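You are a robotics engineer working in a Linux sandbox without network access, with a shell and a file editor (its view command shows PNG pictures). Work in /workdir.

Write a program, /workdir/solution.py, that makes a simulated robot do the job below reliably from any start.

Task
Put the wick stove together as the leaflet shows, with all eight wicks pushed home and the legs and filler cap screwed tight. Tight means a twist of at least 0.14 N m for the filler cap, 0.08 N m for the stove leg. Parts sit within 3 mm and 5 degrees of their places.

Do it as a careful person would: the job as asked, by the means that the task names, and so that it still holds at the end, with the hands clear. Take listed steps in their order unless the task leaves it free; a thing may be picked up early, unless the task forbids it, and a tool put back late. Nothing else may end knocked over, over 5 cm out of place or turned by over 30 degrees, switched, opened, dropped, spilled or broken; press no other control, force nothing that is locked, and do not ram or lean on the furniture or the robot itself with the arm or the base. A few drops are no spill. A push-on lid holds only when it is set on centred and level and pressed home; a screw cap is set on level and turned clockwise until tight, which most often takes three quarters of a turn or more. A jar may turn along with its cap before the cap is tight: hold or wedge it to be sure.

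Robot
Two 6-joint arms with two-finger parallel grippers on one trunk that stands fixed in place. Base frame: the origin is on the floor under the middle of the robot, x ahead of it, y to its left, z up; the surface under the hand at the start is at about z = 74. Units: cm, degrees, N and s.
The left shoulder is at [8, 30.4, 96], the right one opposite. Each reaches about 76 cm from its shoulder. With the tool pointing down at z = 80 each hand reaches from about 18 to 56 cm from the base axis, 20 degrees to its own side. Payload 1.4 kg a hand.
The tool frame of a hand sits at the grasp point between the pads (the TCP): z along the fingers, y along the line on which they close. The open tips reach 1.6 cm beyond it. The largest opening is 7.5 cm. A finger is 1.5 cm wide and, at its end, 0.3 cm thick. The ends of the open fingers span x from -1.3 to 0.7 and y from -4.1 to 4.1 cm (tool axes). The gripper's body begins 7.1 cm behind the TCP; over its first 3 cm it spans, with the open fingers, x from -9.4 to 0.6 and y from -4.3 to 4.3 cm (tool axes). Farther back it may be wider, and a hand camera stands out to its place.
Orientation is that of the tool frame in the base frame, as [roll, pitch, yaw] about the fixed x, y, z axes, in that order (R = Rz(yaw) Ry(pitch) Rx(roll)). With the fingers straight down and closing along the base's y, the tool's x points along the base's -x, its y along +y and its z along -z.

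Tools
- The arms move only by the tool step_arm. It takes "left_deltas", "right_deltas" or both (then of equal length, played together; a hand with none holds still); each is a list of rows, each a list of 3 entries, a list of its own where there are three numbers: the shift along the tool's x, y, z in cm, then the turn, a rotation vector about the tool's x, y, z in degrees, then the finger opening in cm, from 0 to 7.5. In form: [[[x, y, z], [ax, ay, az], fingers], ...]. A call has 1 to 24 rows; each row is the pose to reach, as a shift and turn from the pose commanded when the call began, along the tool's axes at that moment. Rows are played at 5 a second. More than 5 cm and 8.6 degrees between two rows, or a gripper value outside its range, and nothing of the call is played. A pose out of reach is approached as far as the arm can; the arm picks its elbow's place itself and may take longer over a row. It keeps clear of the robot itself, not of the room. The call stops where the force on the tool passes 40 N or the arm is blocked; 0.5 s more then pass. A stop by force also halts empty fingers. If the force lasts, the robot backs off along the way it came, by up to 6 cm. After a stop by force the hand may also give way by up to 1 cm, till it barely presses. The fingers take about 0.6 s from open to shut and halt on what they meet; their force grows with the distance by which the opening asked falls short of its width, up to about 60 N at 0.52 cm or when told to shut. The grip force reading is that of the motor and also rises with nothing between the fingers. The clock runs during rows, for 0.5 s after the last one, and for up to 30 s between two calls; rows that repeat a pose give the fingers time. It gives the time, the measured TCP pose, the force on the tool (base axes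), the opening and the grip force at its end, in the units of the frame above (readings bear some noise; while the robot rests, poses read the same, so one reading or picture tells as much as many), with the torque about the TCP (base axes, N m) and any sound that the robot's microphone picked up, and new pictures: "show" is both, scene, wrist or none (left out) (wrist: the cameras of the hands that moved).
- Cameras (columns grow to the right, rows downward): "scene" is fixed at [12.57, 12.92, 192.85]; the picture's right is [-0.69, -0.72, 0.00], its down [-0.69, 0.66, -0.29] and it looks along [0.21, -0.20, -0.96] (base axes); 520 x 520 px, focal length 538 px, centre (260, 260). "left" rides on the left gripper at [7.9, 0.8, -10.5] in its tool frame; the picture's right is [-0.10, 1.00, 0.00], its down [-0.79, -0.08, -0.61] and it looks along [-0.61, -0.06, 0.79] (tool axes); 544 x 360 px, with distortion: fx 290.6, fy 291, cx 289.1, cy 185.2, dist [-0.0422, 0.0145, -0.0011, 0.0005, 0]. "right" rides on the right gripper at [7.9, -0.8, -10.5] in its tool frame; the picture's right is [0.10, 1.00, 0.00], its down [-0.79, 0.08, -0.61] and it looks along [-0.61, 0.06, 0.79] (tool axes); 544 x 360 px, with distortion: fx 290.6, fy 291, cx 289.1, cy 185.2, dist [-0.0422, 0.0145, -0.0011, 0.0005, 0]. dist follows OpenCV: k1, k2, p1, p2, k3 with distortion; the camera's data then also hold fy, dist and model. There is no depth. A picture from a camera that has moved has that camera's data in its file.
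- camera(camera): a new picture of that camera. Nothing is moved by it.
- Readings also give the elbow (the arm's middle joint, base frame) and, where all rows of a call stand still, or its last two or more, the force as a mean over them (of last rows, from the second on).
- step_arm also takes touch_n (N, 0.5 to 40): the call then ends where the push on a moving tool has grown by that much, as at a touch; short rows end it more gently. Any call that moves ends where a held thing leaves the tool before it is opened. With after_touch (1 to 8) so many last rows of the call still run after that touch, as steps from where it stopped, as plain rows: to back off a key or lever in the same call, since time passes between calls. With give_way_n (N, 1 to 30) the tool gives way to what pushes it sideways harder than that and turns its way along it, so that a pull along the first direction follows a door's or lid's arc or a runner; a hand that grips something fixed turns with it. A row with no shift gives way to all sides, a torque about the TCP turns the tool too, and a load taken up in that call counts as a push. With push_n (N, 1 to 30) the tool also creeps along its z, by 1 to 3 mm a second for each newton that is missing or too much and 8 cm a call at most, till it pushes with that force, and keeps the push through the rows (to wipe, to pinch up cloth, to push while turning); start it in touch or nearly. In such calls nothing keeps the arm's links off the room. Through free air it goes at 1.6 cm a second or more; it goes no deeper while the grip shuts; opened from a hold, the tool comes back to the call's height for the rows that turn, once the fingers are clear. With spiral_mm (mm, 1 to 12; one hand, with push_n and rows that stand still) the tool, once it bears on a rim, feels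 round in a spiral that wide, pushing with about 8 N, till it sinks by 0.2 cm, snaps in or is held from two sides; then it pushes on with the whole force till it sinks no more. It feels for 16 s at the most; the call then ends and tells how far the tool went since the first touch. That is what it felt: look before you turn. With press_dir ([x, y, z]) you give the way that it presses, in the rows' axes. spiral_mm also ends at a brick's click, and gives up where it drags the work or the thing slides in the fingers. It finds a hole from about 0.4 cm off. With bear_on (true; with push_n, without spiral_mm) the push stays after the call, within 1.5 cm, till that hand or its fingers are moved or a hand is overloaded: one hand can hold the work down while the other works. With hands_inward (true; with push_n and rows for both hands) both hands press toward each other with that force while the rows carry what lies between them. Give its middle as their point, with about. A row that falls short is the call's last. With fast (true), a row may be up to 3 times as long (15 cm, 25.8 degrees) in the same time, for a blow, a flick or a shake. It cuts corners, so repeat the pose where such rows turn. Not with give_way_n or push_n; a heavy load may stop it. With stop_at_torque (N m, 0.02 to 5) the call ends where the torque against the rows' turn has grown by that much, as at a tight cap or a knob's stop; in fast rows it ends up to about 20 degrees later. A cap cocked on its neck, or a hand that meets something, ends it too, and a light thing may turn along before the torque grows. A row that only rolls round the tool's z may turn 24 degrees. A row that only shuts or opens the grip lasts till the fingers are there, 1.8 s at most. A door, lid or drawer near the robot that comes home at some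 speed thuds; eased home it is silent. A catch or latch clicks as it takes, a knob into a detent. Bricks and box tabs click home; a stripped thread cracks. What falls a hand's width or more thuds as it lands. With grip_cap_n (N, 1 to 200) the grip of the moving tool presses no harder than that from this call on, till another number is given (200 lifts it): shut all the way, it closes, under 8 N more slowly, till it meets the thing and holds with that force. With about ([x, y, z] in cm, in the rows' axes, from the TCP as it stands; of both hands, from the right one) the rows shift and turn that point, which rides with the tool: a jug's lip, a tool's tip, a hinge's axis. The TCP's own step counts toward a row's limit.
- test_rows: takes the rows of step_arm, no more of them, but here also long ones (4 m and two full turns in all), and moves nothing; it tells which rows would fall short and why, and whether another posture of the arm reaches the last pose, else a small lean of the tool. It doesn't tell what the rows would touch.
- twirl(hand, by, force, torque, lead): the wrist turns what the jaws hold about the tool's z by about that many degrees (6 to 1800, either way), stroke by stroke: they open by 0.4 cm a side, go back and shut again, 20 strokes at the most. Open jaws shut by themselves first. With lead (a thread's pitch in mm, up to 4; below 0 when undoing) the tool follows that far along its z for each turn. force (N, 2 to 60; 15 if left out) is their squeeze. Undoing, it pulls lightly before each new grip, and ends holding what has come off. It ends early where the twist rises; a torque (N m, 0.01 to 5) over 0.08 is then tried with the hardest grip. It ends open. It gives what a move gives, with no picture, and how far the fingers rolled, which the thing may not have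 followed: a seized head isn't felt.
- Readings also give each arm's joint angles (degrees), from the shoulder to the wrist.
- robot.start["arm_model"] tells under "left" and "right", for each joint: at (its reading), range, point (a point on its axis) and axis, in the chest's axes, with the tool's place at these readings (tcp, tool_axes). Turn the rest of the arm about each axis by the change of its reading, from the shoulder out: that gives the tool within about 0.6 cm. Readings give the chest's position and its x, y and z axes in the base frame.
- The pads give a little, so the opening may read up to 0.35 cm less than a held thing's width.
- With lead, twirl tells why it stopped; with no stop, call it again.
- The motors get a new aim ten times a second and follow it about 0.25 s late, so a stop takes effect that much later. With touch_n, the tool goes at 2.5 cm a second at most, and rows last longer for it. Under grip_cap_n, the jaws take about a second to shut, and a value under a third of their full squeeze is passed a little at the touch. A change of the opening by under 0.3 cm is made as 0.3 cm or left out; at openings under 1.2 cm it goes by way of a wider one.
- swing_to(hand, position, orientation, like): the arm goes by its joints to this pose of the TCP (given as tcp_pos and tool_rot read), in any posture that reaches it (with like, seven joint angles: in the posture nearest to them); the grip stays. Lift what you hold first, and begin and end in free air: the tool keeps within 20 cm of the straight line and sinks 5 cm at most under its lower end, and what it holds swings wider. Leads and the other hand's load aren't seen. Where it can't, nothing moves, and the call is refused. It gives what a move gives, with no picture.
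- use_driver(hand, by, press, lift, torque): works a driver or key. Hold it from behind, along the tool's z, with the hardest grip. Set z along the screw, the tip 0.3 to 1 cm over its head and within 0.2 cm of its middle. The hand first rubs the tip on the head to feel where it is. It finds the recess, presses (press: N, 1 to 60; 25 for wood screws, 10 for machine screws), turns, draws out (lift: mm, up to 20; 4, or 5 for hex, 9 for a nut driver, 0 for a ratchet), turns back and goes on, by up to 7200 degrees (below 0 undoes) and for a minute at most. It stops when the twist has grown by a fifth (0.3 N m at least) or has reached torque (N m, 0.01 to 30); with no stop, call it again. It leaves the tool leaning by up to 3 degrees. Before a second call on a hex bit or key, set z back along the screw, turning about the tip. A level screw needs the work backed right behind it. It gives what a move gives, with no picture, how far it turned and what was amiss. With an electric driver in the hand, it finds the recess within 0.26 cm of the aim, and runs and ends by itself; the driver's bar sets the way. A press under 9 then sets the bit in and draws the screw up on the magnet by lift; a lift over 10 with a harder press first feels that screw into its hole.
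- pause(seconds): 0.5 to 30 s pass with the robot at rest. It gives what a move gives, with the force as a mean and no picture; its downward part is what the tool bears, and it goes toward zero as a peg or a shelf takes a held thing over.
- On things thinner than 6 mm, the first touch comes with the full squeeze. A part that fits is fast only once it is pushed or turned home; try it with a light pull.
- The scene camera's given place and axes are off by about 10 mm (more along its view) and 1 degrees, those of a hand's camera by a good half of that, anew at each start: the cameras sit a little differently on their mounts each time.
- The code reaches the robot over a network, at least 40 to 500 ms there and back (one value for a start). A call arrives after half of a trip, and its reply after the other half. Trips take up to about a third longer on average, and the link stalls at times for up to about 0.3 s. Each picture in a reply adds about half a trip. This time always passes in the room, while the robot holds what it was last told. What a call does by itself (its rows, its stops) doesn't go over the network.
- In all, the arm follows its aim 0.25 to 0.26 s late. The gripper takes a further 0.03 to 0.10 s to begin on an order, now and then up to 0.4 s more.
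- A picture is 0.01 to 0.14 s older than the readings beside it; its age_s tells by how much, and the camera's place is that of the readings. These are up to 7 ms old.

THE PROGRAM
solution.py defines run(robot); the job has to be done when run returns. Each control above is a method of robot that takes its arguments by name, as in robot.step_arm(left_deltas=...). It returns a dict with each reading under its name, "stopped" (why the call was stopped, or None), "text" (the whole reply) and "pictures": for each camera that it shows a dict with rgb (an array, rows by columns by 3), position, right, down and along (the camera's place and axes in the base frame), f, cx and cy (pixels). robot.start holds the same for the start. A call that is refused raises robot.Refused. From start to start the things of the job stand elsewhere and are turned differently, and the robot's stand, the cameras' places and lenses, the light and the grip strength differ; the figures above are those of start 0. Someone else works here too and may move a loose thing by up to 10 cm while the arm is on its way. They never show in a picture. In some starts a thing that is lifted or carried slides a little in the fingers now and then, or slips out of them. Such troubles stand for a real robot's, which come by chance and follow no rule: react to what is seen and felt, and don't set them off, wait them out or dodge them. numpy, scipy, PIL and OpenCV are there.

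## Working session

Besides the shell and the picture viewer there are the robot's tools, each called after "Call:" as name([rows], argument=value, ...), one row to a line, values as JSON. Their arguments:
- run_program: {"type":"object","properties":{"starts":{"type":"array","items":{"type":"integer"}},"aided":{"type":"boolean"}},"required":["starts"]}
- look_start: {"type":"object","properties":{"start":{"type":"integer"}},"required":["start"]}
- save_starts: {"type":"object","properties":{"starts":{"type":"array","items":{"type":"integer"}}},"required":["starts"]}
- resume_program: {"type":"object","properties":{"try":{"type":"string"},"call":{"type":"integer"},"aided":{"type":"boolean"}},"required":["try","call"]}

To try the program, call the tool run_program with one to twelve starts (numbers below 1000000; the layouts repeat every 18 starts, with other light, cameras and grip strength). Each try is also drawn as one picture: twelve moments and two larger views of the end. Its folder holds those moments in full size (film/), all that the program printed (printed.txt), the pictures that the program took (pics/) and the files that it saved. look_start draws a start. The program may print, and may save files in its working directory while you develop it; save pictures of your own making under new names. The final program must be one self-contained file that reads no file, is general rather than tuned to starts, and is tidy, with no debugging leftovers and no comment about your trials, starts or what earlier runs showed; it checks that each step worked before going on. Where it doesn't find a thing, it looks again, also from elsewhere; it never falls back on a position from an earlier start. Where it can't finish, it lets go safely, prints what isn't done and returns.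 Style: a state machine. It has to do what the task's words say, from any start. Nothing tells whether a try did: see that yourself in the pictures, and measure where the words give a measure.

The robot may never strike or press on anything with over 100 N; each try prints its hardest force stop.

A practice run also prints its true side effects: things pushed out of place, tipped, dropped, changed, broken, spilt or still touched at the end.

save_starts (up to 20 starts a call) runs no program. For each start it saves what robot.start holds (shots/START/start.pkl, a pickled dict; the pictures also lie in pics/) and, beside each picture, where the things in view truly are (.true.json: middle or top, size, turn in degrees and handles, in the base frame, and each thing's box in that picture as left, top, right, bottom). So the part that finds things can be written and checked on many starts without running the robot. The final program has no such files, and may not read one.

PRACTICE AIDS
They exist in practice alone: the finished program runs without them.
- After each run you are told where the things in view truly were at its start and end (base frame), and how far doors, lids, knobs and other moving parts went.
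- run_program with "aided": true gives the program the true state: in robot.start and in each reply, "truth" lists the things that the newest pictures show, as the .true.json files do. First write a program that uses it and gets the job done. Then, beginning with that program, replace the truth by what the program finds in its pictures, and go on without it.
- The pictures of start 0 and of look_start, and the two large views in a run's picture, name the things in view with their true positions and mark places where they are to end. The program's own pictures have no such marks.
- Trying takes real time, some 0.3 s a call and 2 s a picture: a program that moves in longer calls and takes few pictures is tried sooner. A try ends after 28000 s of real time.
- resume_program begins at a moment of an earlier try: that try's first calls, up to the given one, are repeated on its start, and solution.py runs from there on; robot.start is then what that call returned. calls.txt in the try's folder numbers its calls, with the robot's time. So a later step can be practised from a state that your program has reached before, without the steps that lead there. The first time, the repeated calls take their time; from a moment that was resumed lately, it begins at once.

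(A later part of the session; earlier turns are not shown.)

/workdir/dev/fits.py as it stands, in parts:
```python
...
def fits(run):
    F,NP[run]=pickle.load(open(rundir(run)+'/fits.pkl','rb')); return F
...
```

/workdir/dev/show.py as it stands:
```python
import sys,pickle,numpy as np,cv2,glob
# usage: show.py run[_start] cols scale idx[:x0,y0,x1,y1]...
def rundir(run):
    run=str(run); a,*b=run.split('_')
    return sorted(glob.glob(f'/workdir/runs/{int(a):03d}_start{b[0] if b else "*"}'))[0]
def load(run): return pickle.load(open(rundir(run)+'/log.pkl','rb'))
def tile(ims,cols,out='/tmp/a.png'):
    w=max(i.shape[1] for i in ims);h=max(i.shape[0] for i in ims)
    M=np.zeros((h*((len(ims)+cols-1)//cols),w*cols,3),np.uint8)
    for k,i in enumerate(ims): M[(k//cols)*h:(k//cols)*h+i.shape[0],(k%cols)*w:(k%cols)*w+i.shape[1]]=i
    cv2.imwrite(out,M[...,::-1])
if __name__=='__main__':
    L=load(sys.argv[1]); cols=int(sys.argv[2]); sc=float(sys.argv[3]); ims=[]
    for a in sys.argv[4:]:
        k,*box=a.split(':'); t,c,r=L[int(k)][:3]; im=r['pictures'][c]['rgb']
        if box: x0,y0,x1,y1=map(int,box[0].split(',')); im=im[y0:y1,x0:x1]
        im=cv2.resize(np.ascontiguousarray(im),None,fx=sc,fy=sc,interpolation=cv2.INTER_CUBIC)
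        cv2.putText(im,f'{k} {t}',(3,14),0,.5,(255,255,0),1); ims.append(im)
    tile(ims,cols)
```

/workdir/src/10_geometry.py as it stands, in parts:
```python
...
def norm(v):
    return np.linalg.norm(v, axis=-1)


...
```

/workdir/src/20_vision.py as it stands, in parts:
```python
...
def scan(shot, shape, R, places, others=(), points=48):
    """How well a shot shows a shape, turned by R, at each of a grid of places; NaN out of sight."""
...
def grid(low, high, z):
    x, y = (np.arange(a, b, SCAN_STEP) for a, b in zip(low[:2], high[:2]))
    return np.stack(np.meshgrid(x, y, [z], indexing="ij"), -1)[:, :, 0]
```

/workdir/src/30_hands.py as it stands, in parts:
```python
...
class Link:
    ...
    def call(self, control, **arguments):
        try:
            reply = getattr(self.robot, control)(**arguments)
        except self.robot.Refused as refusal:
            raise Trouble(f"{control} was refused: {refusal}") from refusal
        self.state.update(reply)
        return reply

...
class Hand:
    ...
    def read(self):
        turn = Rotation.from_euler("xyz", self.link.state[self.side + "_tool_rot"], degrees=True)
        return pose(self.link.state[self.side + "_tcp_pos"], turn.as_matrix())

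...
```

Call:
run_program(starts=[0,1,2,3,4,5,6,7,8], aided=true)

```text
start 0: the program ran to its end; ended at 61 s after 37 calls; force stops 0; side effects: none; picture: runs/016_start0/film.png
truly, at the start (base frame, cm): stove tank middle [42.3, 2.2, 79.0], turned -92.0 degrees; cotton wick middle [25.5, -13.7, 80.2], turned -90.0 degrees; cotton wick middle [25.5, -17.2, 80.2], turned -90.0 degrees; cotton wick middle [25.5, -20.7, 80.2], turned -90.0 degrees; cotton wick middle [25.5, -24.2, 80.2], turned -90.0 degrees; cotton wick middle [25.5, -27.7, 80.2], turned -90.0 degrees; cotton wick middle [25.5, -31.2, 80.2], turned -90.0 degrees; cotton wick middle [25.5, -34.7, 80.2], turned -90.0 degrees; cotton wick middle [25.5, -38.2, 80.2], turned -90.0 degrees; narrow pierced sleeve middle [23.5, -0.7, 77.5], turned 111.0 degrees; flame spreader middle [34.5, -24.0, 76.3], turned -90.0 degrees; wide pierced sleeve middle [46.6, -20.2, 79.9], turned -171.0 degrees; burner casing middle [53.5, -41.6, 80.9], turned -56.0 degrees; top ring middle [43.0, 27.7, 77.0], turned -93.0 degrees; pan rest middle [21.0, -20.2, 75.5], turned -42.0 degrees; pan rest middle [21.3, -38.6, 75.5], turned -71.0 degrees
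truly, at the end (base frame, cm): stove tank middle [42.3, 2.2, 79.0], turned -92.0 degrees; cotton wick middle [25.5, -13.7, 80.2], turned -90.0 degrees; cotton wick middle [25.5, -17.2, 80.2], turned -90.0 degrees; cotton wick middle [25.5, -20.7, 80.2], turned -90.0 degrees; cotton wick middle [25.5, -24.2, 80.2], turned -90.0 degrees; cotton wick middle [25.5, -27.7, 80.2], turned -90.0 degrees; cotton wick middle [25.5, -31.2, 80.2], turned -90.0 degrees; cotton wick middle [25.5, -34.7, 80.2], turned -90.0 degrees; cotton wick middle [25.5, -38.2, 80.2], turned -90.0 degrees; narrow pierced sleeve middle [23.5, -0.7, 77.5], turned 111.0 degrees; flame spreader middle [34.5, -24.0, 76.3], turned -90.0 degrees; wide pierced sleeve middle [46.6, -20.2, 79.9], turned -171.0 degrees; burner casing middle [53.5, -41.6, 80.9], turned -56.0 degrees; top ring middle [43.0, 27.7, 77.0], turned -93.0 degrees; pan rest middle [21.0, -20.2, 75.5], turned -42.0 degrees; pan rest middle [21.3, -38.6, 75.5], turned -71.0 degrees

start 1: the program ran to its end; ended at 55 s after 37 calls; force stops 0; side effects: none; picture: runs/016_start1/film.png
truly, at the start (base frame, cm): stove tank middle [47.5, 8.9, 79.0], turned -85.0 degrees; cotton wick middle [35.5, -8.7, 80.2], turned -90.0 degrees; cotton wick middle [35.5, -12.2, 80.2], turned -90.0 degrees; cotton wick middle [35.5, -15.7, 80.2], turned -90.0 degrees; cotton wick middle [35.5, -19.2, 80.2], turned -90.0 degrees; cotton wick middle [35.5, -22.7, 80.2], turned -90.0 degrees; cotton wick middle [35.5, -26.2, 80.2], turned -90.0 degrees; cotton wick middle [35.5, -29.7, 80.2], turned -90.0 degrees; cotton wick middle [35.5, -33.2, 80.2], turned -90.0 degrees; narrow pierced sleeve middle [44.5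, -10.0, 78.5], turned -90.0 degrees; flame spreader middle [44.5, -19.0, 76.3], turned -90.0 degrees; wide pierced sleeve middle [55.4, -11.3, 79.9], turned 148.0 degrees; burner casing middle [62.9, -35.1, 80.9], turned -132.0 degrees; top ring middle [54.5, 35.5, 77.0], turned -90.0 degrees; pan rest middle [62.4, -0.6, 75.5], turned 69.0 degrees; pan rest middle [61.7, -21.4, 76.5], turned 19.0 degrees
truly, at the end (base frame, cm): stove tank middle [47.5, 8.9, 79.0], turned -85.0 degrees; cotton wick middle [35.5, -8.7, 80.2], turned -90.0 degrees; cotton wick middle [35.5, -12.2, 80.2], turned -90.0 degrees; cotton wick middle [35.5, -15.7, 80.2], turned -90.0 degrees; cotton wick middle [35.5, -19.2, 80.2], turned -90.0 degrees; cotton wick middle [35.5, -22.7, 80.2], turned -90.0 degrees; cotton wick middle [35.5, -26.2, 80.2], turned -90.0 degrees; cotton wick middle [35.5, -29.7, 80.2], turned -90.0 degrees; cotton wick middle [35.5, -33.2, 80.2], turned -90.0 degrees; narrow pierced sleeve middle [44.5, -10.0, 78.5], turned -90.0 degrees; flame spreader middle [44.5, -19.0, 76.3], turned -90.0 degrees; wide pierced sleeve middle [55.4, -11.3, 79.9], turned 148.0 degrees; burner casing middle [62.9, -35.1, 80.9], turned -132.0 degrees; top ring middle [54.5, 35.5, 77.0], turned -90.0 degrees; pan rest middle [62.4, -0.6, 75.5], turned 69.0 degrees; pan rest middle [61.7, -21.4, 76.5], turned 19.0 degrees

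start 2: the program ran to its end; ended at 49 s after 37 calls; force stops 0; side effects: none; picture: runs/016_start2/film.png
truly, at the start (base frame, cm): stove tank middle [39.8, 8.9, 79.0], turned -99.0 degrees; cotton wick middle [30.1, -10.7, 80.2], turned -89.0 degrees; cotton wick middle [30.2, -14.2, 80.2], turned -89.0 degrees; cotton wick middle [30.2, -17.7, 80.2], turned -89.0 degrees; cotton wick middle [30.3, -21.1, 80.2], turned -89.0 degrees; cotton wick middle [30.4, -24.6, 80.2], turned -89.0 degrees; cotton wick middle [30.4, -28.1, 80.2], turned -89.0 degrees; cotton wick middle [30.5, -31.6, 80.2], turned -89.0 degrees; cotton wick middle [30.6, -35.1, 80.2], turned -89.0 degrees; narrow pierced sleeve middle [35.6, -12.2, 78.5], turned -62.0 degrees; flame spreader middle [39.3, -20.7, 76.3], turned -89.0 degrees; wide pierced sleeve middle [50.4, -15.0, 79.9], turned 100.0 degrees; burner casing middle [53.5, -29.4, 81.2], turned -89.0 degrees; top ring middle [49.5, 35.5, 77.0], turned -90.0 degrees; pan rest middle [26.5, -11.7, 75.5], turned -65.0 degrees; pan rest middle [62.9, -21.4, 74.4], turned -80.0 degrees
truly, at the end (base frame, cm): stove tank middle [39.8, 8.9, 79.0], turned -99.0 degrees; cotton wick middle [30.1, -10.7, 80.2], turned -89.0 degrees; cotton wick middle [30.2, -14.2, 80.2], turned -89.0 degrees; cotton wick middle [30.2, -17.7, 80.2], turned -89.0 degrees; cotton wick middle [30.3, -21.1, 80.2], turned -89.0 degrees; cotton wick middle [30.4, -24.6, 80.2], turned -89.0 degrees; cotton wick middle [30.4, -28.1, 80.2], turned -89.0 degrees; cotton wick middle [30.5, -31.6, 80.2], turned -89.0 degrees; cotton wick middle [30.6, -35.1, 80.2], turned -89.0 degrees; narrow pierced sleeve middle [35.6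, -12.2, 78.5], turned -62.0 degrees; flame spreader middle [39.3, -20.7, 76.3], turned -89.0 degrees; wide pierced sleeve middle [50.4, -15.0, 79.9], turned 100.0 degrees; burner casing middle [53.5, -29.4, 81.2], turned -89.0 degrees; top ring middle [49.5, 35.5, 77.0], turned -90.0 degrees; pan rest middle [26.5, -11.7, 75.5], turned -65.0 degrees; pan rest middle [62.9, -21.4, 74.4], turned -80.0 degrees

start 3: the program ran to its end; ended at 47 s after 37 calls; force stops 0; side effects: none; picture: runs/016_start3/film.png
truly, at the start (base frame, cm): stove tank middle [48.8, 4.1, 79.0], turned -89.0 degrees; cotton wick middle [35.5, -13.8, 80.2], turned -90.0 degrees; cotton wick middle [35.5, -17.3, 80.2], turned -90.0 degrees; cotton wick middle [35.5, -20.8, 80.2], turned -90.0 degrees; cotton wick middle [35.5, -24.3, 80.2], turned -90.0 degrees; cotton wick middle [35.5, -27.8, 80.2], turned -90.0 degrees; cotton wick middle [35.5, -31.3, 80.2], turned -90.0 degrees; cotton wick middle [35.5, -34.8, 80.2], turned -90.0 degrees; cotton wick middle [35.5, -38.3, 80.2], turned -90.0 degrees; narrow pierced sleeve middle [44.1, -11.7, 78.5], turned -105.0 degrees; flame spreader middle [44.5, -24.0, 76.3], turned -90.0 degrees; wide pierced sleeve middle [58.0, -17.5, 79.9], turned -90.0 degrees; burner casing middle [56.7, -39.1, 81.2], turned -40.0 degrees; top ring middle [52.6, 29.7, 77.0], turned -92.0 degrees; pan rest middle [34.9, -42.7, 75.5], turned 148.0 degrees; pan rest middle [35.9, -6.9, 74.4], turned -129.0 degrees
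truly, at the end (base frame, cm): stove tank middle [48.8, 4.1, 79.0], turned -89.0 degrees; cotton wick middle [35.5, -13.8, 80.2], turned -90.0 degrees; cotton wick middle [35.5, -17.3, 80.2], turned -90.0 degrees; cotton wick middle [35.5, -20.8, 80.2], turned -90.0 degrees; cotton wick middle [35.5, -24.3, 80.2], turned -90.0 degrees; cotton wick middle [35.5, -27.8, 80.2], turned -90.0 degrees; cotton wick middle [35.5, -31.3, 80.2], turned -90.0 degrees; cotton wick middle [35.5, -34.8, 80.2], turned -90.0 degrees; cotton wick middle [35.5, -38.3, 80.2], turned -90.0 degrees; narrow pierced sleeve middle [44.1, -11.7, 78.5], turned -105.0 degrees; flame spreader middle [44.5, -24.0, 76.3], turned -90.0 degrees; wide pierced sleeve middle [58.0, -17.5, 79.9], turned -90.0 degrees; burner casing middle [56.7, -39.1, 81.2], turned -40.0 degrees; top ring middle [52.6, 29.7, 77.0], turned -92.0 degrees; pan rest middle [34.9, -42.7, 75.5], turned 148.0 degrees; pan rest middle [35.9, -6.9, 74.4], turned -129.0 degrees

start 4: the program ran to its end; ended at 57 s after 37 calls; force stops 0; side effects: none; picture: runs/016_start4/film.png
truly, at the start (base frame, cm): stove tank middle [41.7, 13.3, 79.0], turned -86.0 degrees; cotton wick middle [25.5, -3.7, 80.2], turned -90.0 degrees; cotton wick middle [25.5, -7.2, 80.2], turned -90.0 degrees; cotton wick middle [25.5, -10.7, 80.2], turned -90.0 degrees; cotton wick middle [25.5, -14.2, 80.2], turned -90.0 degrees; cotton wick middle [25.5, -17.7, 80.2], turned -90.0 degrees; cotton wick middle [25.5, -21.2, 80.2], turned -90.0 degrees; cotton wick middle [25.5, -24.7, 80.2], turned -90.0 degrees; cotton wick middle [25.5, -28.2, 80.2], turned -90.0 degrees; narrow pierced sleeve middle [31.7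, -3.6, 78.5], turned -117.0 degrees; flame spreader middle [34.5, -14.0, 76.3], turned -90.0 degrees; wide pierced sleeve middle [51.3, -11.0, 79.9], turned 86.0 degrees; burner casing middle [57.0, -28.4, 80.9], turned 122.0 degrees; top ring middle [42.7, 41.8, 77.0], turned -92.0 degrees; pan rest middle [35.9, -33.8, 75.5], turned -12.0 degrees; pan rest middle [21.1, -19.8, 75.5], turned 14.0 degrees
truly, at the end (base frame, cm): stove tank middle [41.7, 13.3, 79.0], turned -86.0 degrees; cotton wick middle [25.5, -3.7, 80.2], turned -90.0 degrees; cotton wick middle [25.5, -7.2, 80.2], turned -90.0 degrees; cotton wick middle [25.5, -10.7, 80.2], turned -90.0 degrees; cotton wick middle [25.5, -14.2, 80.2], turned -90.0 degrees; cotton wick middle [25.5, -17.7, 80.2], turned -90.0 degrees; cotton wick middle [25.5, -21.2, 80.2], turned -90.0 degrees; cotton wick middle [25.5, -24.7, 80.2], turned -90.0 degrees; cotton wick middle [25.5, -28.2, 80.2], turned -90.0 degrees; narrow pierced sleeve middle [31.7, -3.6, 78.5], turned -117.0 degrees; flame spreader middle [34.5, -14.0, 76.3], turned -90.0 degrees; wide pierced sleeve middle [51.3, -11.0, 79.9], turned 86.0 degrees; burner casing middle [57.0, -28.4, 80.9], turned 122.0 degrees; top ring middle [42.7, 41.8, 77.0], turned -92.0 degrees; pan rest middle [35.9, -33.8, 75.5], turned -12.0 degrees; pan rest middle [21.1, -19.8, 75.5], turned 14.0 degrees

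start 5: the program ran to its end; ended at 58 s after 37 calls; force stops 0; side effects: none; picture: runs/016_start5/film.png
truly, at the start (base frame, cm): stove tank middle [40.9, 19.4, 79.0], turned -87.0 degrees; cotton wick middle [30.5, 1.3, 80.2], turned -90.0 degrees; cotton wick middle [30.5, -2.2, 80.2], turned -90.0 degrees; cotton wick middle [30.5, -5.7, 80.2], turned -90.0 degrees; cotton wick middle [30.5, -9.2, 80.2], turned -90.0 degrees; cotton wick middle [30.5, -12.7, 80.2], turned -90.0 degrees; cotton wick middle [30.5, -16.2, 80.2], turned -90.0 degrees; cotton wick middle [30.5, -19.7, 80.2], turned -90.0 degrees; cotton wick middle [30.5, -23.2, 80.2], turned -90.0 degrees; narrow pierced sleeve middle [37.1, 3.4, 78.5], turned -72.0 degrees; flame spreader middle [39.5, -9.0, 76.3], turned -90.0 degrees; wide pierced sleeve middle [50.7, -6.8, 79.9], turned -8.0 degrees; burner casing middle [57.5, -23.1, 81.1], turned 178.0 degrees; top ring middle [49.5, 45.5, 77.0], turned -90.0 degrees; pan rest middle [26.1, -7.7, 75.5], turned -30.0 degrees; pan rest middle [60.4, -10.5, 76.5], turned -29.0 degrees
truly, at the end (base frame, cm): stove tank middle [40.9, 19.4, 79.0], turned -87.0 degrees; cotton wick middle [30.5, 1.3, 80.2], turned -90.0 degrees; cotton wick middle [30.5, -2.2, 80.2], turned -90.0 degrees; cotton wick middle [30.5, -5.7, 80.2], turned -90.0 degrees; cotton wick middle [30.5, -9.2, 80.2], turned -90.0 degrees; cotton wick middle [30.5, -12.7, 80.2], turned -90.0 degrees; cotton wick middle [30.5, -16.2, 80.2], turned -90.0 degrees; cotton wick middle [30.5, -19.7, 80.2], turned -90.0 degrees; cotton wick middle [30.5, -23.2, 80.2], turned -90.0 degrees; narrow pierced sleeve middle [37.1, 3.4, 78.5], turned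 -72.0 degrees; flame spreader middle [39.5, -9.0, 76.3], turned -90.0 degrees; wide pierced sleeve middle [50.7, -6.8, 79.9], turned -8.0 degrees; burner casing middle [57.5, -23.1, 81.1], turned 178.0 degrees; top ring middle [49.5, 45.5, 77.0], turned -90.0 degrees; pan rest middle [26.1, -7.7, 75.5], turned -30.0 degrees; pan rest middle [60.4, -10.5, 76.5], turned -29.0 degrees

start 6: the program ran to its end; ended at 66 s after 37 calls; force stops 0; side effects: none; picture: runs/016_start6/film.png
truly, at the start (base frame, cm): stove tank middle [45.9, 8.7, 79.0], turned -82.0 degrees; cotton wick middle [35.5, -8.7, 80.2], turned -90.0 degrees; cotton wick middle [35.5, -12.2, 80.2], turned -90.0 degrees; cotton wick middle [35.5, -15.7, 80.2], turned -90.0 degrees; cotton wick middle [35.5, -19.2, 80.2], turned -90.0 degrees; cotton wick middle [35.5, -22.7, 80.2], turned -90.0 degrees; cotton wick middle [35.5, -26.2, 80.2], turned -90.0 degrees; cotton wick middle [35.5, -29.7, 80.2], turned -90.0 degrees; cotton wick middle [35.5, -33.2, 80.2], turned -90.0 degrees; narrow pierced sleeve middle [53.5, -7.5, 78.5], turned -177.0 degrees; flame spreader middle [44.5, -19.0, 76.3], turned -90.0 degrees; wide pierced sleeve middle [55.7, -18.1, 79.9], turned 9.0 degrees; burner casing middle [62.3, -35.2, 81.0], turned 36.0 degrees; top ring middle [53.0, 35.6, 77.0], turned -90.0 degrees; pan rest middle [49.3, -37.8, 75.5], turned 67.0 degrees; pan rest middle [31.7, -32.3, 75.5], turned -114.0 degrees
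truly, at the end (base frame, cm): stove tank middle [45.9, 8.7, 79.0], turned -82.0 degrees; cotton wick middle [35.5, -8.7, 80.2], turned -90.0 degrees; cotton wick middle [35.5, -12.2, 80.2], turned -90.0 degrees; cotton wick middle [35.5, -15.7, 80.2], turned -90.0 degrees; cotton wick middle [35.5, -19.2, 80.2], turned -90.0 degrees; cotton wick middle [35.5, -22.7, 80.2], turned -90.0 degrees; cotton wick middle [35.5, -26.2, 80.2], turned -90.0 degrees; cotton wick middle [35.5, -29.7, 80.2], turned -90.0 degrees; cotton wick middle [35.5, -33.2, 80.2], turned -90.0 degrees; narrow pierced sleeve middle [53.5, -7.5, 78.5], turned -177.0 degrees; flame spreader middle [44.5, -19.0, 76.3], turned -90.0 degrees; wide pierced sleeve middle [55.7, -18.1, 79.9], turned 9.0 degrees; burner casing middle [62.3, -35.2, 81.0], turned 36.0 degrees; top ring middle [53.0, 35.6, 77.0], turned -90.0 degrees; pan rest middle [49.3, -37.8, 75.5], turned 67.0 degrees; pan rest middle [31.7, -32.3, 75.5], turned -114.0 degrees

start 7: the program ran to its end; ended at 60 s after 37 calls; force stops 0; side effects: none; picture: runs/016_start7/film.png
truly, at the start (base frame, cm): stove tank middle [49.2, 9.1, 79.0], turned -83.0 degrees; cotton wick middle [35.5, -8.8, 80.2], turned -90.0 degrees; cotton wick middle [35.5, -12.3, 80.2], turned -90.0 degrees; cotton wick middle [35.5, -15.8, 80.2], turned -90.0 degrees; cotton wick middle [35.5, -19.3, 80.2], turned -90.0 degrees; cotton wick middle [35.5, -22.8, 80.2], turned -90.0 degrees; cotton wick middle [35.5, -26.3, 80.2], turned -90.0 degrees; cotton wick middle [35.5, -29.8, 80.2], turned -90.0 degrees; cotton wick middle [35.5, -33.3, 80.2], turned -90.0 degrees; narrow pierced sleeve middle [47.2, -7.4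, 78.5], turned 8.0 degrees; flame spreader middle [44.5, -19.0, 76.3], turned -90.0 degrees; wide pierced sleeve middle [58.7, -18.8, 79.9], turned -167.0 degrees; burner casing middle [59.1, -32.7, 81.2], turned 177.0 degrees; top ring middle [53.6, 35.8, 77.0], turned -88.0 degrees; pan rest middle [45.8, -37.9, 75.5], turned -81.0 degrees; pan rest middle [37.3, -39.1, 75.5], turned -173.0 degrees
truly, at the end (base frame, cm): stove tank middle [49.2, 9.1, 79.0], turned -83.0 degrees; cotton wick middle [35.5, -8.8, 80.2], turned -90.0 degrees; cotton wick middle [35.5, -12.3, 80.2], turned -90.0 degrees; cotton wick middle [35.5, -15.8, 80.2], turned -90.0 degrees; cotton wick middle [35.5, -19.3, 80.2], turned -90.0 degrees; cotton wick middle [35.5, -22.8, 80.2], turned -90.0 degrees; cotton wick middle [35.5, -26.3, 80.2], turned -90.0 degrees; cotton wick middle [35.5, -29.8, 80.2], turned -90.0 degrees; cotton wick middle [35.5, -33.3, 80.2], turned -90.0 degrees; narrow pierced sleeve middle [47.2, -7.4, 78.5], turned 8.0 degrees; flame spreader middle [44.5, -19.0, 76.3], turned -90.0 degrees; wide pierced sleeve middle [58.7, -18.8, 79.9], turned -167.0 degrees; burner casing middle [59.1, -32.7, 81.2], turned 177.0 degrees; top ring middle [53.6, 35.8, 77.0], turned -88.0 degrees; pan rest middle [45.8, -37.9, 75.5], turned -81.0 degrees; pan rest middle [37.3, -39.1, 75.5], turned -173.0 degrees

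start 8: the program ran to its end; ended at 69 s after 37 calls; force stops 0; side effects: none; picture: runs/016_start8/film.png
truly, at the start (base frame, cm): stove tank middle [41.9, 20.8, 79.0], turned -91.0 degrees; cotton wick middle [25.5, 1.2, 80.2], turned -90.0 degrees; cotton wick middle [25.5, -2.3, 80.2], turned -90.0 degrees; cotton wick middle [25.5, -5.8, 80.2], turned -90.0 degrees; cotton wick middle [25.5, -9.3, 80.2], turned -90.0 degrees; cotton wick middle [25.5, -12.8, 80.2], turned -90.0 degrees; cotton wick middle [25.5, -16.3, 80.2], turned -90.0 degrees; cotton wick middle [25.5, -19.8, 80.2], turned -90.0 degrees; cotton wick middle [25.5, -23.3, 80.2], turned -90.0 degrees; narrow pierced sleeve middle [23.5, 12.7, 77.5], turned 177.0 degrees; flame spreader middle [34.5, -9.0, 76.3], turned -90.0 degrees; wide pierced sleeve middle [50.6, -9.7, 79.9], turned 14.0 degrees; burner casing middle [48.4, -23.5, 81.2], turned -164.0 degrees; top ring middle [44.5, 45.5, 77.0], turned -90.0 degrees; pan rest middle [28.5, -20.5, 76.5], turned -87.0 degrees; pan rest middle [32.8, -30.7, 75.5], turned -7.0 degrees
truly, at the end (base frame, cm): stove tank middle [41.9, 20.8, 79.0], turned -91.0 degrees; cotton wick middle [25.5, 1.2, 80.2], turned -90.0 degrees; cotton wick middle [25.5, -2.3, 80.2], turned -90.0 degrees; cotton wick middle [25.5, -5.8, 80.2], turned -90.0 degrees; cotton wick middle [25.5, -9.3, 80.2], turned -90.0 degrees; cotton wick middle [25.5, -12.8, 80.2], turned -90.0 degrees; cotton wick middle [25.5, -16.3, 80.2], turned -90.0 degrees; cotton wick middle [25.5, -19.8, 80.2], turned -90.0 degrees; cotton wick middle [25.5, -23.3, 80.2], turned -90.0 degrees; narrow pierced sleeve middle [23.5, 12.7, 77.5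], turned 177.0 degrees; flame spreader middle [34.5, -9.0, 76.3], turned -90.0 degrees; wide pierced sleeve middle [50.6, -9.7, 79.9], turned 14.0 degrees; burner casing middle [48.4, -23.5, 81.2], turned -164.0 degrees; top ring middle [44.5, 45.5, 77.0], turned -90.0 degrees; pan rest middle [28.5, -20.5, 76.5], turned -87.0 degrees; pan rest middle [32.8, -30.7, 75.5], turned -7.0 degrees
```

Call:
run_program(starts=[9,10,11,12,13,14,15,16,17], aided=true)

```text
start 9: the program ran to its end; ended at 55 s after 37 calls; force stops 0; side effects: none; picture: runs/017_start9/film.png
truly, at the start (base frame, cm): stove tank middle [47.7, -2.9, 79.0], turned -88.0 degrees; cotton wick middle [35.5, -18.8, 80.2], turned -90.0 degrees; cotton wick middle [35.5, -22.3, 80.2], turned -90.0 degrees; cotton wick middle [35.5, -25.8, 80.2], turned -90.0 degrees; cotton wick middle [35.5, -29.3, 80.2], turned -90.0 degrees; cotton wick middle [35.5, -32.8, 80.2], turned -90.0 degrees; cotton wick middle [35.5, -36.3, 80.2], turned -90.0 degrees; cotton wick middle [35.5, -39.8, 80.2], turned -90.0 degrees; cotton wick middle [35.5, -43.3, 80.2], turned -90.0 degrees; narrow pierced sleeve middle [44.5, -20.0, 78.5], turned -90.0 degrees; flame spreader middle [44.5, -29.0, 76.3], turned -90.0 degrees; wide pierced sleeve middle [53.7, -24.3, 79.9], turned 178.0 degrees; burner casing middle [63.3, -39.5, 81.2], turned 131.0 degrees; top ring middle [53.2, 27.5, 77.0], turned -88.0 degrees; pan rest middle [46.1, -48.8, 75.5], turned -89.0 degrees; pan rest middle [29.9, -37.5, 75.5], turned 96.0 degrees
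truly, at the end (base frame, cm): stove tank middle [47.7, -2.9, 79.0], turned -88.0 degrees; cotton wick middle [35.5, -18.8, 80.2], turned -90.0 degrees; cotton wick middle [35.5, -22.3, 80.2], turned -90.0 degrees; cotton wick middle [35.5, -25.8, 80.2], turned -90.0 degrees; cotton wick middle [35.5, -29.3, 80.2], turned -90.0 degrees; cotton wick middle [35.5, -32.8, 80.2], turned -90.0 degrees; cotton wick middle [35.5, -36.3, 80.2], turned -90.0 degrees; cotton wick middle [35.5, -39.8, 80.2], turned -90.0 degrees; cotton wick middle [35.5, -43.3, 80.2], turned -90.0 degrees; narrow pierced sleeve middle [44.5, -20.0, 78.5], turned -90.0 degrees; flame spreader middle [44.5, -29.0, 76.3], turned -90.0 degrees; wide pierced sleeve middle [53.7, -24.3, 79.9], turned 178.0 degrees; burner casing middle [63.3, -39.5, 81.2], turned 131.0 degrees; top ring middle [53.2, 27.5, 77.0], turned -88.0 degrees; pan rest middle [46.1, -48.8, 75.5], turned -89.0 degrees; pan rest middle [29.9, -37.5, 75.5], turned 96.0 degrees

start 10: the program ran to its end; ended at 55 s after 37 calls; force stops 0; side effects: none; picture: runs/017_start10/film.png
truly, at the start (base frame, cm): stove tank middle [39.8, 8.5, 79.0], turned -95.0 degrees; cotton wick middle [25.5, -8.8, 80.2], turned -90.0 degrees; cotton wick middle [25.5, -12.3, 80.2], turned -90.0 degrees; cotton wick middle [25.5, -15.8, 80.2], turned -90.0 degrees; cotton wick middle [25.5, -19.3, 80.2], turned -90.0 degrees; cotton wick middle [25.5, -22.8, 80.2], turned -90.0 degrees; cotton wick middle [25.5, -26.3, 80.2], turned -90.0 degrees; cotton wick middle [25.5, -29.8, 80.2], turned -90.0 degrees; cotton wick middle [25.5, -33.3, 80.2], turned -90.0 degrees; narrow pierced sleeve middle [30.2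, -11.5, 78.5], turned -171.0 degrees; flame spreader middle [34.5, -19.0, 76.3], turned -90.0 degrees; wide pierced sleeve middle [51.1, -15.8, 79.9], turned 77.0 degrees; burner casing middle [37.0, -32.2, 81.2], turned -77.0 degrees; top ring middle [43.7, 36.4, 77.0], turned -92.0 degrees; pan rest middle [24.4, -1.3, 75.5], turned 5.0 degrees; pan rest middle [20.3, -31.3, 75.5], turned 71.0 degrees
truly, at the end (base frame, cm): stove tank middle [39.8, 8.5, 79.0], turned -95.0 degrees; cotton wick middle [25.5, -8.8, 80.2], turned -90.0 degrees; cotton wick middle [25.5, -12.3, 80.2], turned -90.0 degrees; cotton wick middle [25.5, -15.8, 80.2], turned -90.0 degrees; cotton wick middle [25.5, -19.3, 80.2], turned -90.0 degrees; cotton wick middle [25.5, -22.8, 80.2], turned -90.0 degrees; cotton wick middle [25.5, -26.3, 80.2], turned -90.0 degrees; cotton wick middle [25.5, -29.8, 80.2], turned -90.0 degrees; cotton wick middle [25.5, -33.3, 80.2], turned -90.0 degrees; narrow pierced sleeve middle [30.2, -11.5, 78.5], turned -171.0 degrees; flame spreader middle [34.5, -19.0, 76.3], turned -90.0 degrees; wide pierced sleeve middle [51.1, -15.8, 79.9], turned 77.0 degrees; burner casing middle [37.0, -32.2, 81.2], turned -77.0 degrees; top ring middle [43.7, 36.4, 77.0], turned -92.0 degrees; pan rest middle [24.4, -1.3, 75.5], turned 5.0 degrees; pan rest middle [20.3, -31.3, 75.5], turned 71.0 degrees

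start 11: the program ran to its end; ended at 49 s after 37 calls; force stops 0; side effects: none; picture: runs/017_start11/film.png
truly, at the start (base frame, cm): stove tank middle [53.5, 8.0, 79.0], turned -90.0 degrees; cotton wick middle [40.5, -8.7, 80.2], turned -90.0 degrees; cotton wick middle [40.5, -12.2, 80.2], turned -90.0 degrees; cotton wick middle [40.5, -15.7, 80.2], turned -90.0 degrees; cotton wick middle [40.5, -19.2, 80.2], turned -90.0 degrees; cotton wick middle [40.5, -22.7, 80.2], turned -90.0 degrees; cotton wick middle [40.5, -26.2, 80.2], turned -90.0 degrees; cotton wick middle [40.5, -29.7, 80.2], turned -90.0 degrees; cotton wick middle [40.5, -33.2, 80.2], turned -90.0 degrees; narrow pierced sleeve middle [53.6, -7.0, 78.5], turned -73.0 degrees; flame spreader middle [49.5, -19.0, 76.3], turned -90.0 degrees; wide pierced sleeve middle [73.8, -20.5, 79.5], turned 54.0 degrees; burner casing middle [61.5, -38.1, 80.9], turned -175.0 degrees; top ring middle [59.5, 35.5, 77.0], turned -90.0 degrees; pan rest middle [52.0, -38.9, 75.5], turned -73.0 degrees; pan rest middle [60.6, -25.1, 76.5], turned 69.0 degrees
truly, at the end (base frame, cm): stove tank middle [53.5, 8.0, 79.0], turned -90.0 degrees; cotton wick middle [40.5, -29.7, 80.2], turned -90.0 degrees; cotton wick middle [40.5, -33.2, 80.2], turned -90.0 degrees; narrow pierced sleeve middle [53.6, -7.0, 78.5], turned -73.0 degrees; flame spreader middle [49.5, -19.0, 76.3], turned -90.0 degrees; wide pierced sleeve middle [73.8, -20.5, 79.5], turned 54.0 degrees; burner casing middle [61.5, -38.1, 80.9], turned -175.0 degrees; top ring middle [59.5, 35.5, 77.0], turned -90.0 degrees; pan rest middle [52.0, -38.9, 75.5], turned -73.0 degrees; pan rest middle [60.6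, -25.1, 76.5], turned 69.0 degrees; pan rest middle [34.8, -12.6, 75.5], turned -102.0 degrees; filler cap middle [45.0, 21.6, 75.4], turned 127.0 degrees; stove leg middle [42.0, 45.5, 81.9], turned 90.0 degrees; stove leg middle [42.0, 39.7, 81.9], turned 90.0 degrees; stove leg middle [42.0, 33.9, 81.9], turned 90.0 degrees; napkin middle [50.7, -52.9, 75.5], its own corners [[53.2, -50.4, 74.0], [57.6, -56.4, 75.9], [51.9, -66.0, 74.1], [39.5, -43.9, 74.1]], 38% lying open

start 12: the program ran to its end; ended at 64 s after 37 calls; force stops 0; side effects: none; picture: runs/017_start12/film.png
truly, at the start (base frame, cm): stove tank middle [59.0, 2.0, 79.0], turned -87.0 degrees; cotton wick middle [45.5, -13.8, 80.2], turned -90.0 degrees; cotton wick middle [45.5, -17.3, 80.2], turned -90.0 degrees; cotton wick middle [45.5, -20.8, 80.2], turned -90.0 degrees; cotton wick middle [45.5, -24.3, 80.2], turned -90.0 degrees; cotton wick middle [45.5, -27.8, 80.2], turned -90.0 degrees; cotton wick middle [45.5, -31.3, 80.2], turned -90.0 degrees; cotton wick middle [45.5, -34.8, 80.2], turned -90.0 degrees; cotton wick middle [45.5, -38.3, 80.2], turned -90.0 degrees; narrow pierced sleeve middle [43.3, 2.5, 77.5], turned 104.0 degrees; flame spreader middle [54.5, -24.0, 76.3], turned -90.0 degrees; wide pierced sleeve middle [68.0, -17.5, 79.9], turned -90.0 degrees; burner casing middle [69.5, -30.4, 81.2], turned -84.0 degrees; top ring middle [62.2, 30.0, 77.0], turned -89.0 degrees; pan rest middle [73.0, -40.2, 76.5], turned 110.0 degrees; pan rest middle [46.9, -46.2, 75.5], turned -165.0 degrees
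truly, at the end (base frame, cm): stove tank middle [59.0, 2.0, 79.0], turned -87.0 degrees; cotton wick middle [45.5, -13.8, 80.2], turned -90.0 degrees; cotton wick middle [45.5, -17.3, 80.2], turned -90.0 degrees; cotton wick middle [45.5, -20.8, 80.2], turned -90.0 degrees; cotton wick middle [45.5, -24.3, 80.2], turned -90.0 degrees; cotton wick middle [45.5, -27.8, 80.2], turned -90.0 degrees; cotton wick middle [45.5, -31.3, 80.2], turned -90.0 degrees; cotton wick middle [45.5, -34.8, 80.2], turned -90.0 degrees; cotton wick middle [45.5, -38.3, 80.2], turned -90.0 degrees; narrow pierced sleeve middle [43.3, 2.5, 77.5], turned 104.0 degrees; flame spreader middle [54.5, -24.0, 76.3], turned -90.0 degrees; wide pierced sleeve middle [68.0, -17.5, 79.9], turned -90.0 degrees; burner casing middle [69.5, -30.4, 81.2], turned -84.0 degrees; top ring middle [62.2, 30.0, 77.0], turned -89.0 degrees; pan rest middle [73.0, -40.2, 76.5], turned 110.0 degrees; pan rest middle [46.9, -46.2, 75.5], turned -165.0 degrees

start 13: the program ran to its end; ended at 61 s after 37 calls; force stops 0; side effects: none; picture: runs/017_start13/film.png
truly, at the start (base frame, cm): stove tank middle [45.0, 13.0, 79.0], turned -89.0 degrees; cotton wick middle [30.5, -3.7, 80.2], turned -90.0 degrees; cotton wick middle [30.5, -7.2, 80.2], turned -90.0 degrees; cotton wick middle [30.5, -10.7, 80.2], turned -90.0 degrees; cotton wick middle [30.5, -14.2, 80.2], turned -90.0 degrees; cotton wick middle [30.5, -17.7, 80.2], turned -90.0 degrees; cotton wick middle [30.5, -21.2, 80.2], turned -90.0 degrees; cotton wick middle [30.5, -24.7, 80.2], turned -90.0 degrees; cotton wick middle [30.5, -28.2, 80.2], turned -90.0 degrees; narrow pierced sleeve middle [38.0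, -2.4, 78.5], turned 61.0 degrees; flame spreader middle [39.5, -14.0, 76.3], turned -90.0 degrees; wide pierced sleeve middle [48.8, -11.9, 79.9], turned 0.0 degrees; burner casing middle [45.6, -28.6, 81.2], turned -145.0 degrees; top ring middle [49.4, 39.6, 77.0], turned -90.0 degrees; pan rest middle [26.6, -21.4, 75.5], turned 89.0 degrees; pan rest middle [26.0, -12.1, 74.4], turned -63.0 degrees
truly, at the end (base frame, cm): stove tank middle [45.0, 13.0, 79.0], turned -89.0 degrees; cotton wick middle [30.5, -3.7, 80.2], turned -90.0 degrees; cotton wick middle [30.5, -7.2, 80.2], turned -90.0 degrees; cotton wick middle [30.5, -10.7, 80.2], turned -90.0 degrees; cotton wick middle [30.5, -14.2, 80.2], turned -90.0 degrees; cotton wick middle [30.5, -17.7, 80.2], turned -90.0 degrees; cotton wick middle [30.5, -21.2, 80.2], turned -90.0 degrees; cotton wick middle [30.5, -24.7, 80.2], turned -90.0 degrees; cotton wick middle [30.5, -28.2, 80.2], turned -90.0 degrees; narrow pierced sleeve middle [38.0, -2.4, 78.5], turned 61.0 degrees; flame spreader middle [39.5, -14.0, 76.3], turned -90.0 degrees; wide pierced sleeve middle [48.8, -11.9, 79.9], turned 0.0 degrees; burner casing middle [45.6, -28.6, 81.2], turned -145.0 degrees; top ring middle [49.4, 39.6, 77.0], turned -90.0 degrees; pan rest middle [26.6, -21.4, 75.5], turned 89.0 degrees; pan rest middle [26.0, -12.1, 74.4], turned -63.0 degrees

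start 14: the program ran to its end; ended at 51 s after 37 calls; force stops 0; side effects: none; picture: runs/017_start14/film.png
truly, at the start (base frame, cm): stove tank middle [45.4, 14.9, 79.0], turned -88.0 degrees; cotton wick middle [30.5, -3.7, 80.2], turned -90.0 degrees; cotton wick middle [30.5, -7.2, 80.2], turned -90.0 degrees; cotton wick middle [30.5, -10.7, 80.2], turned -90.0 degrees; cotton wick middle [30.5, -14.2, 80.2], turned -90.0 degrees; cotton wick middle [30.5, -17.7, 80.2], turned -90.0 degrees; cotton wick middle [30.5, -21.2, 80.2], turned -90.0 degrees; cotton wick middle [30.5, -24.7, 80.2], turned -90.0 degrees; cotton wick middle [30.5, -28.2, 80.2], turned -90.0 degrees; narrow pierced sleeve middle [31.9, -33.2, 77.5], turned -10.0 degrees; flame spreader middle [39.5, -14.0, 76.3], turned -90.0 degrees; wide pierced sleeve middle [44.7, -3.9, 79.9], turned 12.0 degrees; burner casing middle [51.9, -23.8, 81.2], turned -174.0 degrees; top ring middle [47.2, 42.4, 77.0], turned -93.0 degrees; pan rest middle [49.8, -33.1, 75.5], turned -13.0 degrees; pan rest middle [41.5, -22.8, 76.5], turned -53.0 degrees
truly, at the end (base frame, cm): stove tank middle [45.4, 14.9, 79.0], turned -88.0 degrees; cotton wick middle [30.5, -3.7, 80.2], turned -90.0 degrees; cotton wick middle [30.5, -7.2, 80.2], turned -90.0 degrees; cotton wick middle [30.5, -10.7, 80.2], turned -90.0 degrees; cotton wick middle [30.5, -14.2, 80.2], turned -90.0 degrees; cotton wick middle [30.5, -17.7, 80.2], turned -90.0 degrees; cotton wick middle [30.5, -21.2, 80.2], turned -90.0 degrees; cotton wick middle [30.5, -24.7, 80.2], turned -90.0 degrees; cotton wick middle [30.5, -28.2, 80.2], turned -90.0 degrees; narrow pierced sleeve middle [31.9,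 -33.2, 77.5], turned -10.0 degrees; flame spreader middle [39.5, -14.0, 76.3], turned -90.0 degrees; wide pierced sleeve middle [44.7, -3.9, 79.9], turned 12.0 degrees; burner casing middle [51.9, -23.8, 81.2], turned -174.0 degrees; top ring middle [47.2, 42.4, 77.0], turned -93.0 degrees; pan rest middle [49.8, -33.1, 75.5], turned -13.0 degrees; pan rest middle [41.5, -22.8, 76.5], turned -53.0 degrees

start 15: the program ran to its end; ended at 49 s after 37 calls; force stops 0; side effects: none; picture: runs/017_start15/film.png
truly, at the start (base frame, cm): stove tank middle [44.7, 17.7, 79.0], turned -91.0 degrees; cotton wick middle [35.5, 1.3, 80.2], turned -90.0 degrees; cotton wick middle [35.5, -2.2, 80.2], turned -90.0 degrees; cotton wick middle [35.5, -5.7, 80.2], turned -90.0 degrees; cotton wick middle [35.5, -9.2, 80.2], turned -90.0 degrees; cotton wick middle [35.5, -12.7, 80.2], turned -90.0 degrees; cotton wick middle [35.5, -16.2, 80.2], turned -90.0 degrees; cotton wick middle [35.5, -19.7, 80.2], turned -90.0 degrees; cotton wick middle [35.5, -23.2, 80.2], turned -90.0 degrees; narrow pierced sleeve middle [47.5, -0.1, 78.5], turned -131.0 degrees; flame spreader middle [44.5, -9.0, 76.3], turned -90.0 degrees; wide pierced sleeve middle [60.4, -8.0, 79.9], turned 67.0 degrees; burner casing middle [57.6, -22.9, 81.2], turned 104.0 degrees; top ring middle [53.6, 45.9, 77.0], turned -86.0 degrees; pan rest middle [31.0, -27.4, 75.5], turned -141.0 degrees; pan rest middle [30.9, -7.9, 75.5], turned 59.0 degrees
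truly, at the end (base frame, cm): stove tank middle [44.7, 17.7, 79.0], turned -91.0 degrees; cotton wick middle [35.5, 1.3, 80.2], turned -90.0 degrees; cotton wick middle [35.5, -2.2, 80.2], turned -90.0 degrees; cotton wick middle [35.5, -5.7, 80.2], turned -90.0 degrees; cotton wick middle [35.5, -9.2, 80.2], turned -90.0 degrees; cotton wick middle [35.5, -12.7, 80.2], turned -90.0 degrees; cotton wick middle [35.5, -16.2, 80.2], turned -90.0 degrees; cotton wick middle [35.5, -19.7, 80.2], turned -90.0 degrees; cotton wick middle [35.5, -23.2, 80.2], turned -90.0 degrees; narrow pierced sleeve middle [47.5, -0.1, 78.5], turned -131.0 degrees; flame spreader middle [44.5, -9.0, 76.3], turned -90.0 degrees; wide pierced sleeve middle [60.4, -8.0, 79.9], turned 67.0 degrees; burner casing middle [57.6, -22.9, 81.2], turned 104.0 degrees; top ring middle [53.6, 45.9, 77.0], turned -86.0 degrees; pan rest middle [31.0, -27.4, 75.5], turned -141.0 degrees; pan rest middle [30.9, -7.9, 75.5], turned 59.0 degrees

start 16: the program ran to its end; ended at 57 s after 37 calls; force stops 0; side effects: none; picture: runs/017_start16/film.png
truly, at the start (base frame, cm): stove tank middle [38.0, 10.9, 79.0], turned -90.0 degrees; cotton wick middle [25.5, -8.7, 80.2], turned -90.0 degrees; cotton wick middle [25.5, -12.2, 80.2], turned -90.0 degrees; cotton wick middle [25.5, -15.7, 80.2], turned -90.0 degrees; cotton wick middle [25.5, -19.2, 80.2], turned -90.0 degrees; cotton wick middle [25.5, -22.7, 80.2], turned -90.0 degrees; cotton wick middle [25.5, -26.2, 80.2], turned -90.0 degrees; cotton wick middle [25.5, -29.7, 80.2], turned -90.0 degrees; cotton wick middle [25.5, -33.2, 80.2], turned -90.0 degrees; narrow pierced sleeve middle [34.5, -10.0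, 78.5], turned -90.0 degrees; flame spreader middle [34.5, -19.0, 76.3], turned -90.0 degrees; wide pierced sleeve middle [44.3, -8.3, 79.9], turned 10.0 degrees; burner casing middle [47.9, -24.0, 81.2], turned -119.0 degrees; top ring middle [44.5, 35.5, 77.0], turned -90.0 degrees; pan rest middle [30.7, -39.3, 75.5], turned -126.0 degrees; pan rest middle [39.6, -38.4, 75.5], turned -61.0 degrees
truly, at the end (base frame, cm): stove tank middle [38.0, 10.9, 79.0], turned -90.0 degrees; cotton wick middle [25.5, -8.7, 80.2], turned -90.0 degrees; cotton wick middle [25.5, -12.2, 80.2], turned -90.0 degrees; cotton wick middle [25.5, -15.7, 80.2], turned -90.0 degrees; cotton wick middle [25.5, -19.2, 80.2], turned -90.0 degrees; cotton wick middle [25.5, -22.7, 80.2], turned -90.0 degrees; cotton wick middle [25.5, -26.2, 80.2], turned -90.0 degrees; cotton wick middle [25.5, -29.7, 80.2], turned -90.0 degrees; cotton wick middle [25.5, -33.2, 80.2], turned -90.0 degrees; narrow pierced sleeve middle [34.5, -10.0, 78.5], turned -90.0 degrees; flame spreader middle [34.5, -19.0, 76.3], turned -90.0 degrees; wide pierced sleeve middle [44.3, -8.3, 79.9], turned 10.0 degrees; burner casing middle [47.9, -24.0, 81.2], turned -119.0 degrees; top ring middle [44.5, 35.5, 77.0], turned -90.0 degrees; pan rest middle [30.7, -39.3, 75.5], turned -126.0 degrees; pan rest middle [39.6, -38.4, 75.5], turned -61.0 degrees

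start 17: the program ran to its end; ended at 58 s after 37 calls; force stops 0; side effects: none; picture: runs/017_start17/film.png
truly, at the start (base frame, cm): stove tank middle [50.0, 13.6, 79.0], turned -81.0 degrees; cotton wick middle [35.5, -3.7, 80.2], turned -90.0 degrees; cotton wick middle [35.5, -7.2, 80.2], turned -90.0 degrees; cotton wick middle [35.5, -10.7, 80.2], turned -90.0 degrees; cotton wick middle [35.5, -14.2, 80.2], turned -90.0 degrees; cotton wick middle [35.5, -17.7, 80.2], turned -90.0 degrees; cotton wick middle [35.5, -21.2, 80.2], turned -90.0 degrees; cotton wick middle [35.5, -24.7, 80.2], turned -90.0 degrees; cotton wick middle [35.5, -28.2, 80.2], turned -90.0 degrees; narrow pierced sleeve middle [44.5, -5.0, 78.5], turned -90.0 degrees; flame spreader middle [44.5, -14.0, 76.3], turned -90.0 degrees; wide pierced sleeve middle [58.0, -7.5, 79.9], turned -90.0 degrees; burner casing middle [63.0, -21.5, 81.2], turned 161.0 degrees; top ring middle [54.5, 41.2, 77.0], turned -91.0 degrees; pan rest middle [30.7, 6.6, 75.5], turned -143.0 degrees; pan rest middle [63.3, -33.0, 74.4], turned -163.0 degrees
truly, at the end (base frame, cm): stove tank middle [50.0, 13.6, 79.0], turned -81.0 degrees; cotton wick middle [35.5, -3.7, 80.2], turned -90.0 degrees; cotton wick middle [35.5, -7.2, 80.2], turned -90.0 degrees; cotton wick middle [35.5, -10.7, 80.2], turned -90.0 degrees; cotton wick middle [35.5, -14.2, 80.2], turned -90.0 degrees; cotton wick middle [35.5, -17.7, 80.2], turned -90.0 degrees; cotton wick middle [35.5, -21.2, 80.2], turned -90.0 degrees; cotton wick middle [35.5, -24.7, 80.2], turned -90.0 degrees; cotton wick middle [35.5, -28.2, 80.2], turned -90.0 degrees; narrow pierced sleeve middle [44.5, -5.0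, 78.5], turned -90.0 degrees; flame spreader middle [44.5, -14.0, 76.3], turned -90.0 degrees; wide pierced sleeve middle [58.0, -7.5, 79.9], turned -90.0 degrees; burner casing middle [63.0, -21.5, 81.2], turned 161.0 degrees; top ring middle [54.5, 41.2, 77.0], turned -91.0 degrees; pan rest middle [30.7, 6.6, 75.5], turned -143.0 degrees; pan rest middle [63.3, -33.0, 74.4], turned -163.0 degrees
```

```bash
cd /workdir
cat > dev/surv.py <<'E'
exec(open('/workdir/dev/lib.py').read())
from show import rundir
def surv(s):
    d=rundir(f'{16 if s<9 else 17}_{s}'); S=pickle.load(open(d+'/survey.pkl','rb')); NPIC=pickle.load(open(d+'/fits.pkl','rb'))[1]
    F=sorted(glob.glob(d+'/pics/*.png'),key=lambda f:int(os.path.basename(f).split('_')[0]))
    def picture(call):
        f=F[call[2]-NPIC][:-4]; p=json.load(open(f+'.json')); p['rgb']=cv2.imread(f+'.png')[...,::-1]; return p
    S['pic']=picture; seen=[]
    for t in S['truth']+[t for l in S['looks'] for t in l[3]]:
        if not any(t['name']==u['name'] and norm(np.array(t['centre'])-u['centre'])<.5 for u in seen): seen.append(t)
    S['all']=seen
    return S
E
cat > /tmp/t4.py <<'E'
exec(open('/workdir/dev/surv.py').read())
for s in range(18):
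    S=surv(s); f=lambda n:' '.join(f"({t['centre'][0]:.0f},{t['centre'][1]:.0f},{t['centre'][2]-74:.1f}{' t%d'%t['tilt'] if t['tilt'] else ''})" for t in S['all'] if n in t['name'])
    print(s,'cap',f('cap'),'legs',len([t for t in S['all'] if 'leg' in t['name']]),'rests',f('rest'),'tilts',[(t['name'][:4],t['tilt']) for t in S['all'] if t['tilt'] and 'rest' not in t['name']])
S=surv(13); tile([np.ascontiguousarray(cv2.resize(S['pic'](l[2])['rgb'][::-1,::-1],None,fx=.72,fy=.72,interpolation=cv2.INTER_AREA)) for l in S['looks']],4)
E
python3 /tmp/t4.py
```

```text
0 cap  legs 0 rests (21,-20,1.5) (21,-39,1.5) tilts [('burn', 7)]
1 cap  legs 0 rests (62,-1,1.5) (62,-21,2.5) tilts [('burn', 8)]
2 cap  legs 0 rests (26,-12,1.5) (63,-21,0.4 t90) tilts []
3 cap  legs 0 rests (35,-43,1.5) (36,-7,0.4 t90) tilts []
4 cap  legs 0 rests (36,-34,1.5) (21,-20,1.5) tilts [('burn', 7)]
5 cap  legs 0 rests (26,-8,1.5) (60,-10,2.5) tilts [('burn', 10)]
6 cap  legs 0 rests (49,-38,1.5) (32,-32,1.5) tilts [('burn', 8)]
7 cap (31,8,0.8) legs 0 rests (46,-38,1.5) (37,-39,1.5) (38,-3,0.4 t90) tilts []
8 cap  legs 0 rests (28,-20,2.5) (33,-31,1.5) tilts []
9 cap  legs 0 rests (46,-49,1.5) (30,-38,1.5) tilts []
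10 cap  legs 0 rests (24,-1,1.5) (20,-31,1.5) tilts []Traceback (most recent call last):
  File "/tmp/t4.py", line 4, in <module>
    print(s,'cap',f('cap'),'legs',len([t for t in S['all'] if 'leg' in t['name']]),'rests',f('rest'),'tilts',[(t['name'][:4],t['tilt']) for t in S['all'] if t['tilt'] and 'rest' not in t['name']])
                                                                                                                                                             ~^^^^^^^^
KeyError: 'tilt'
```

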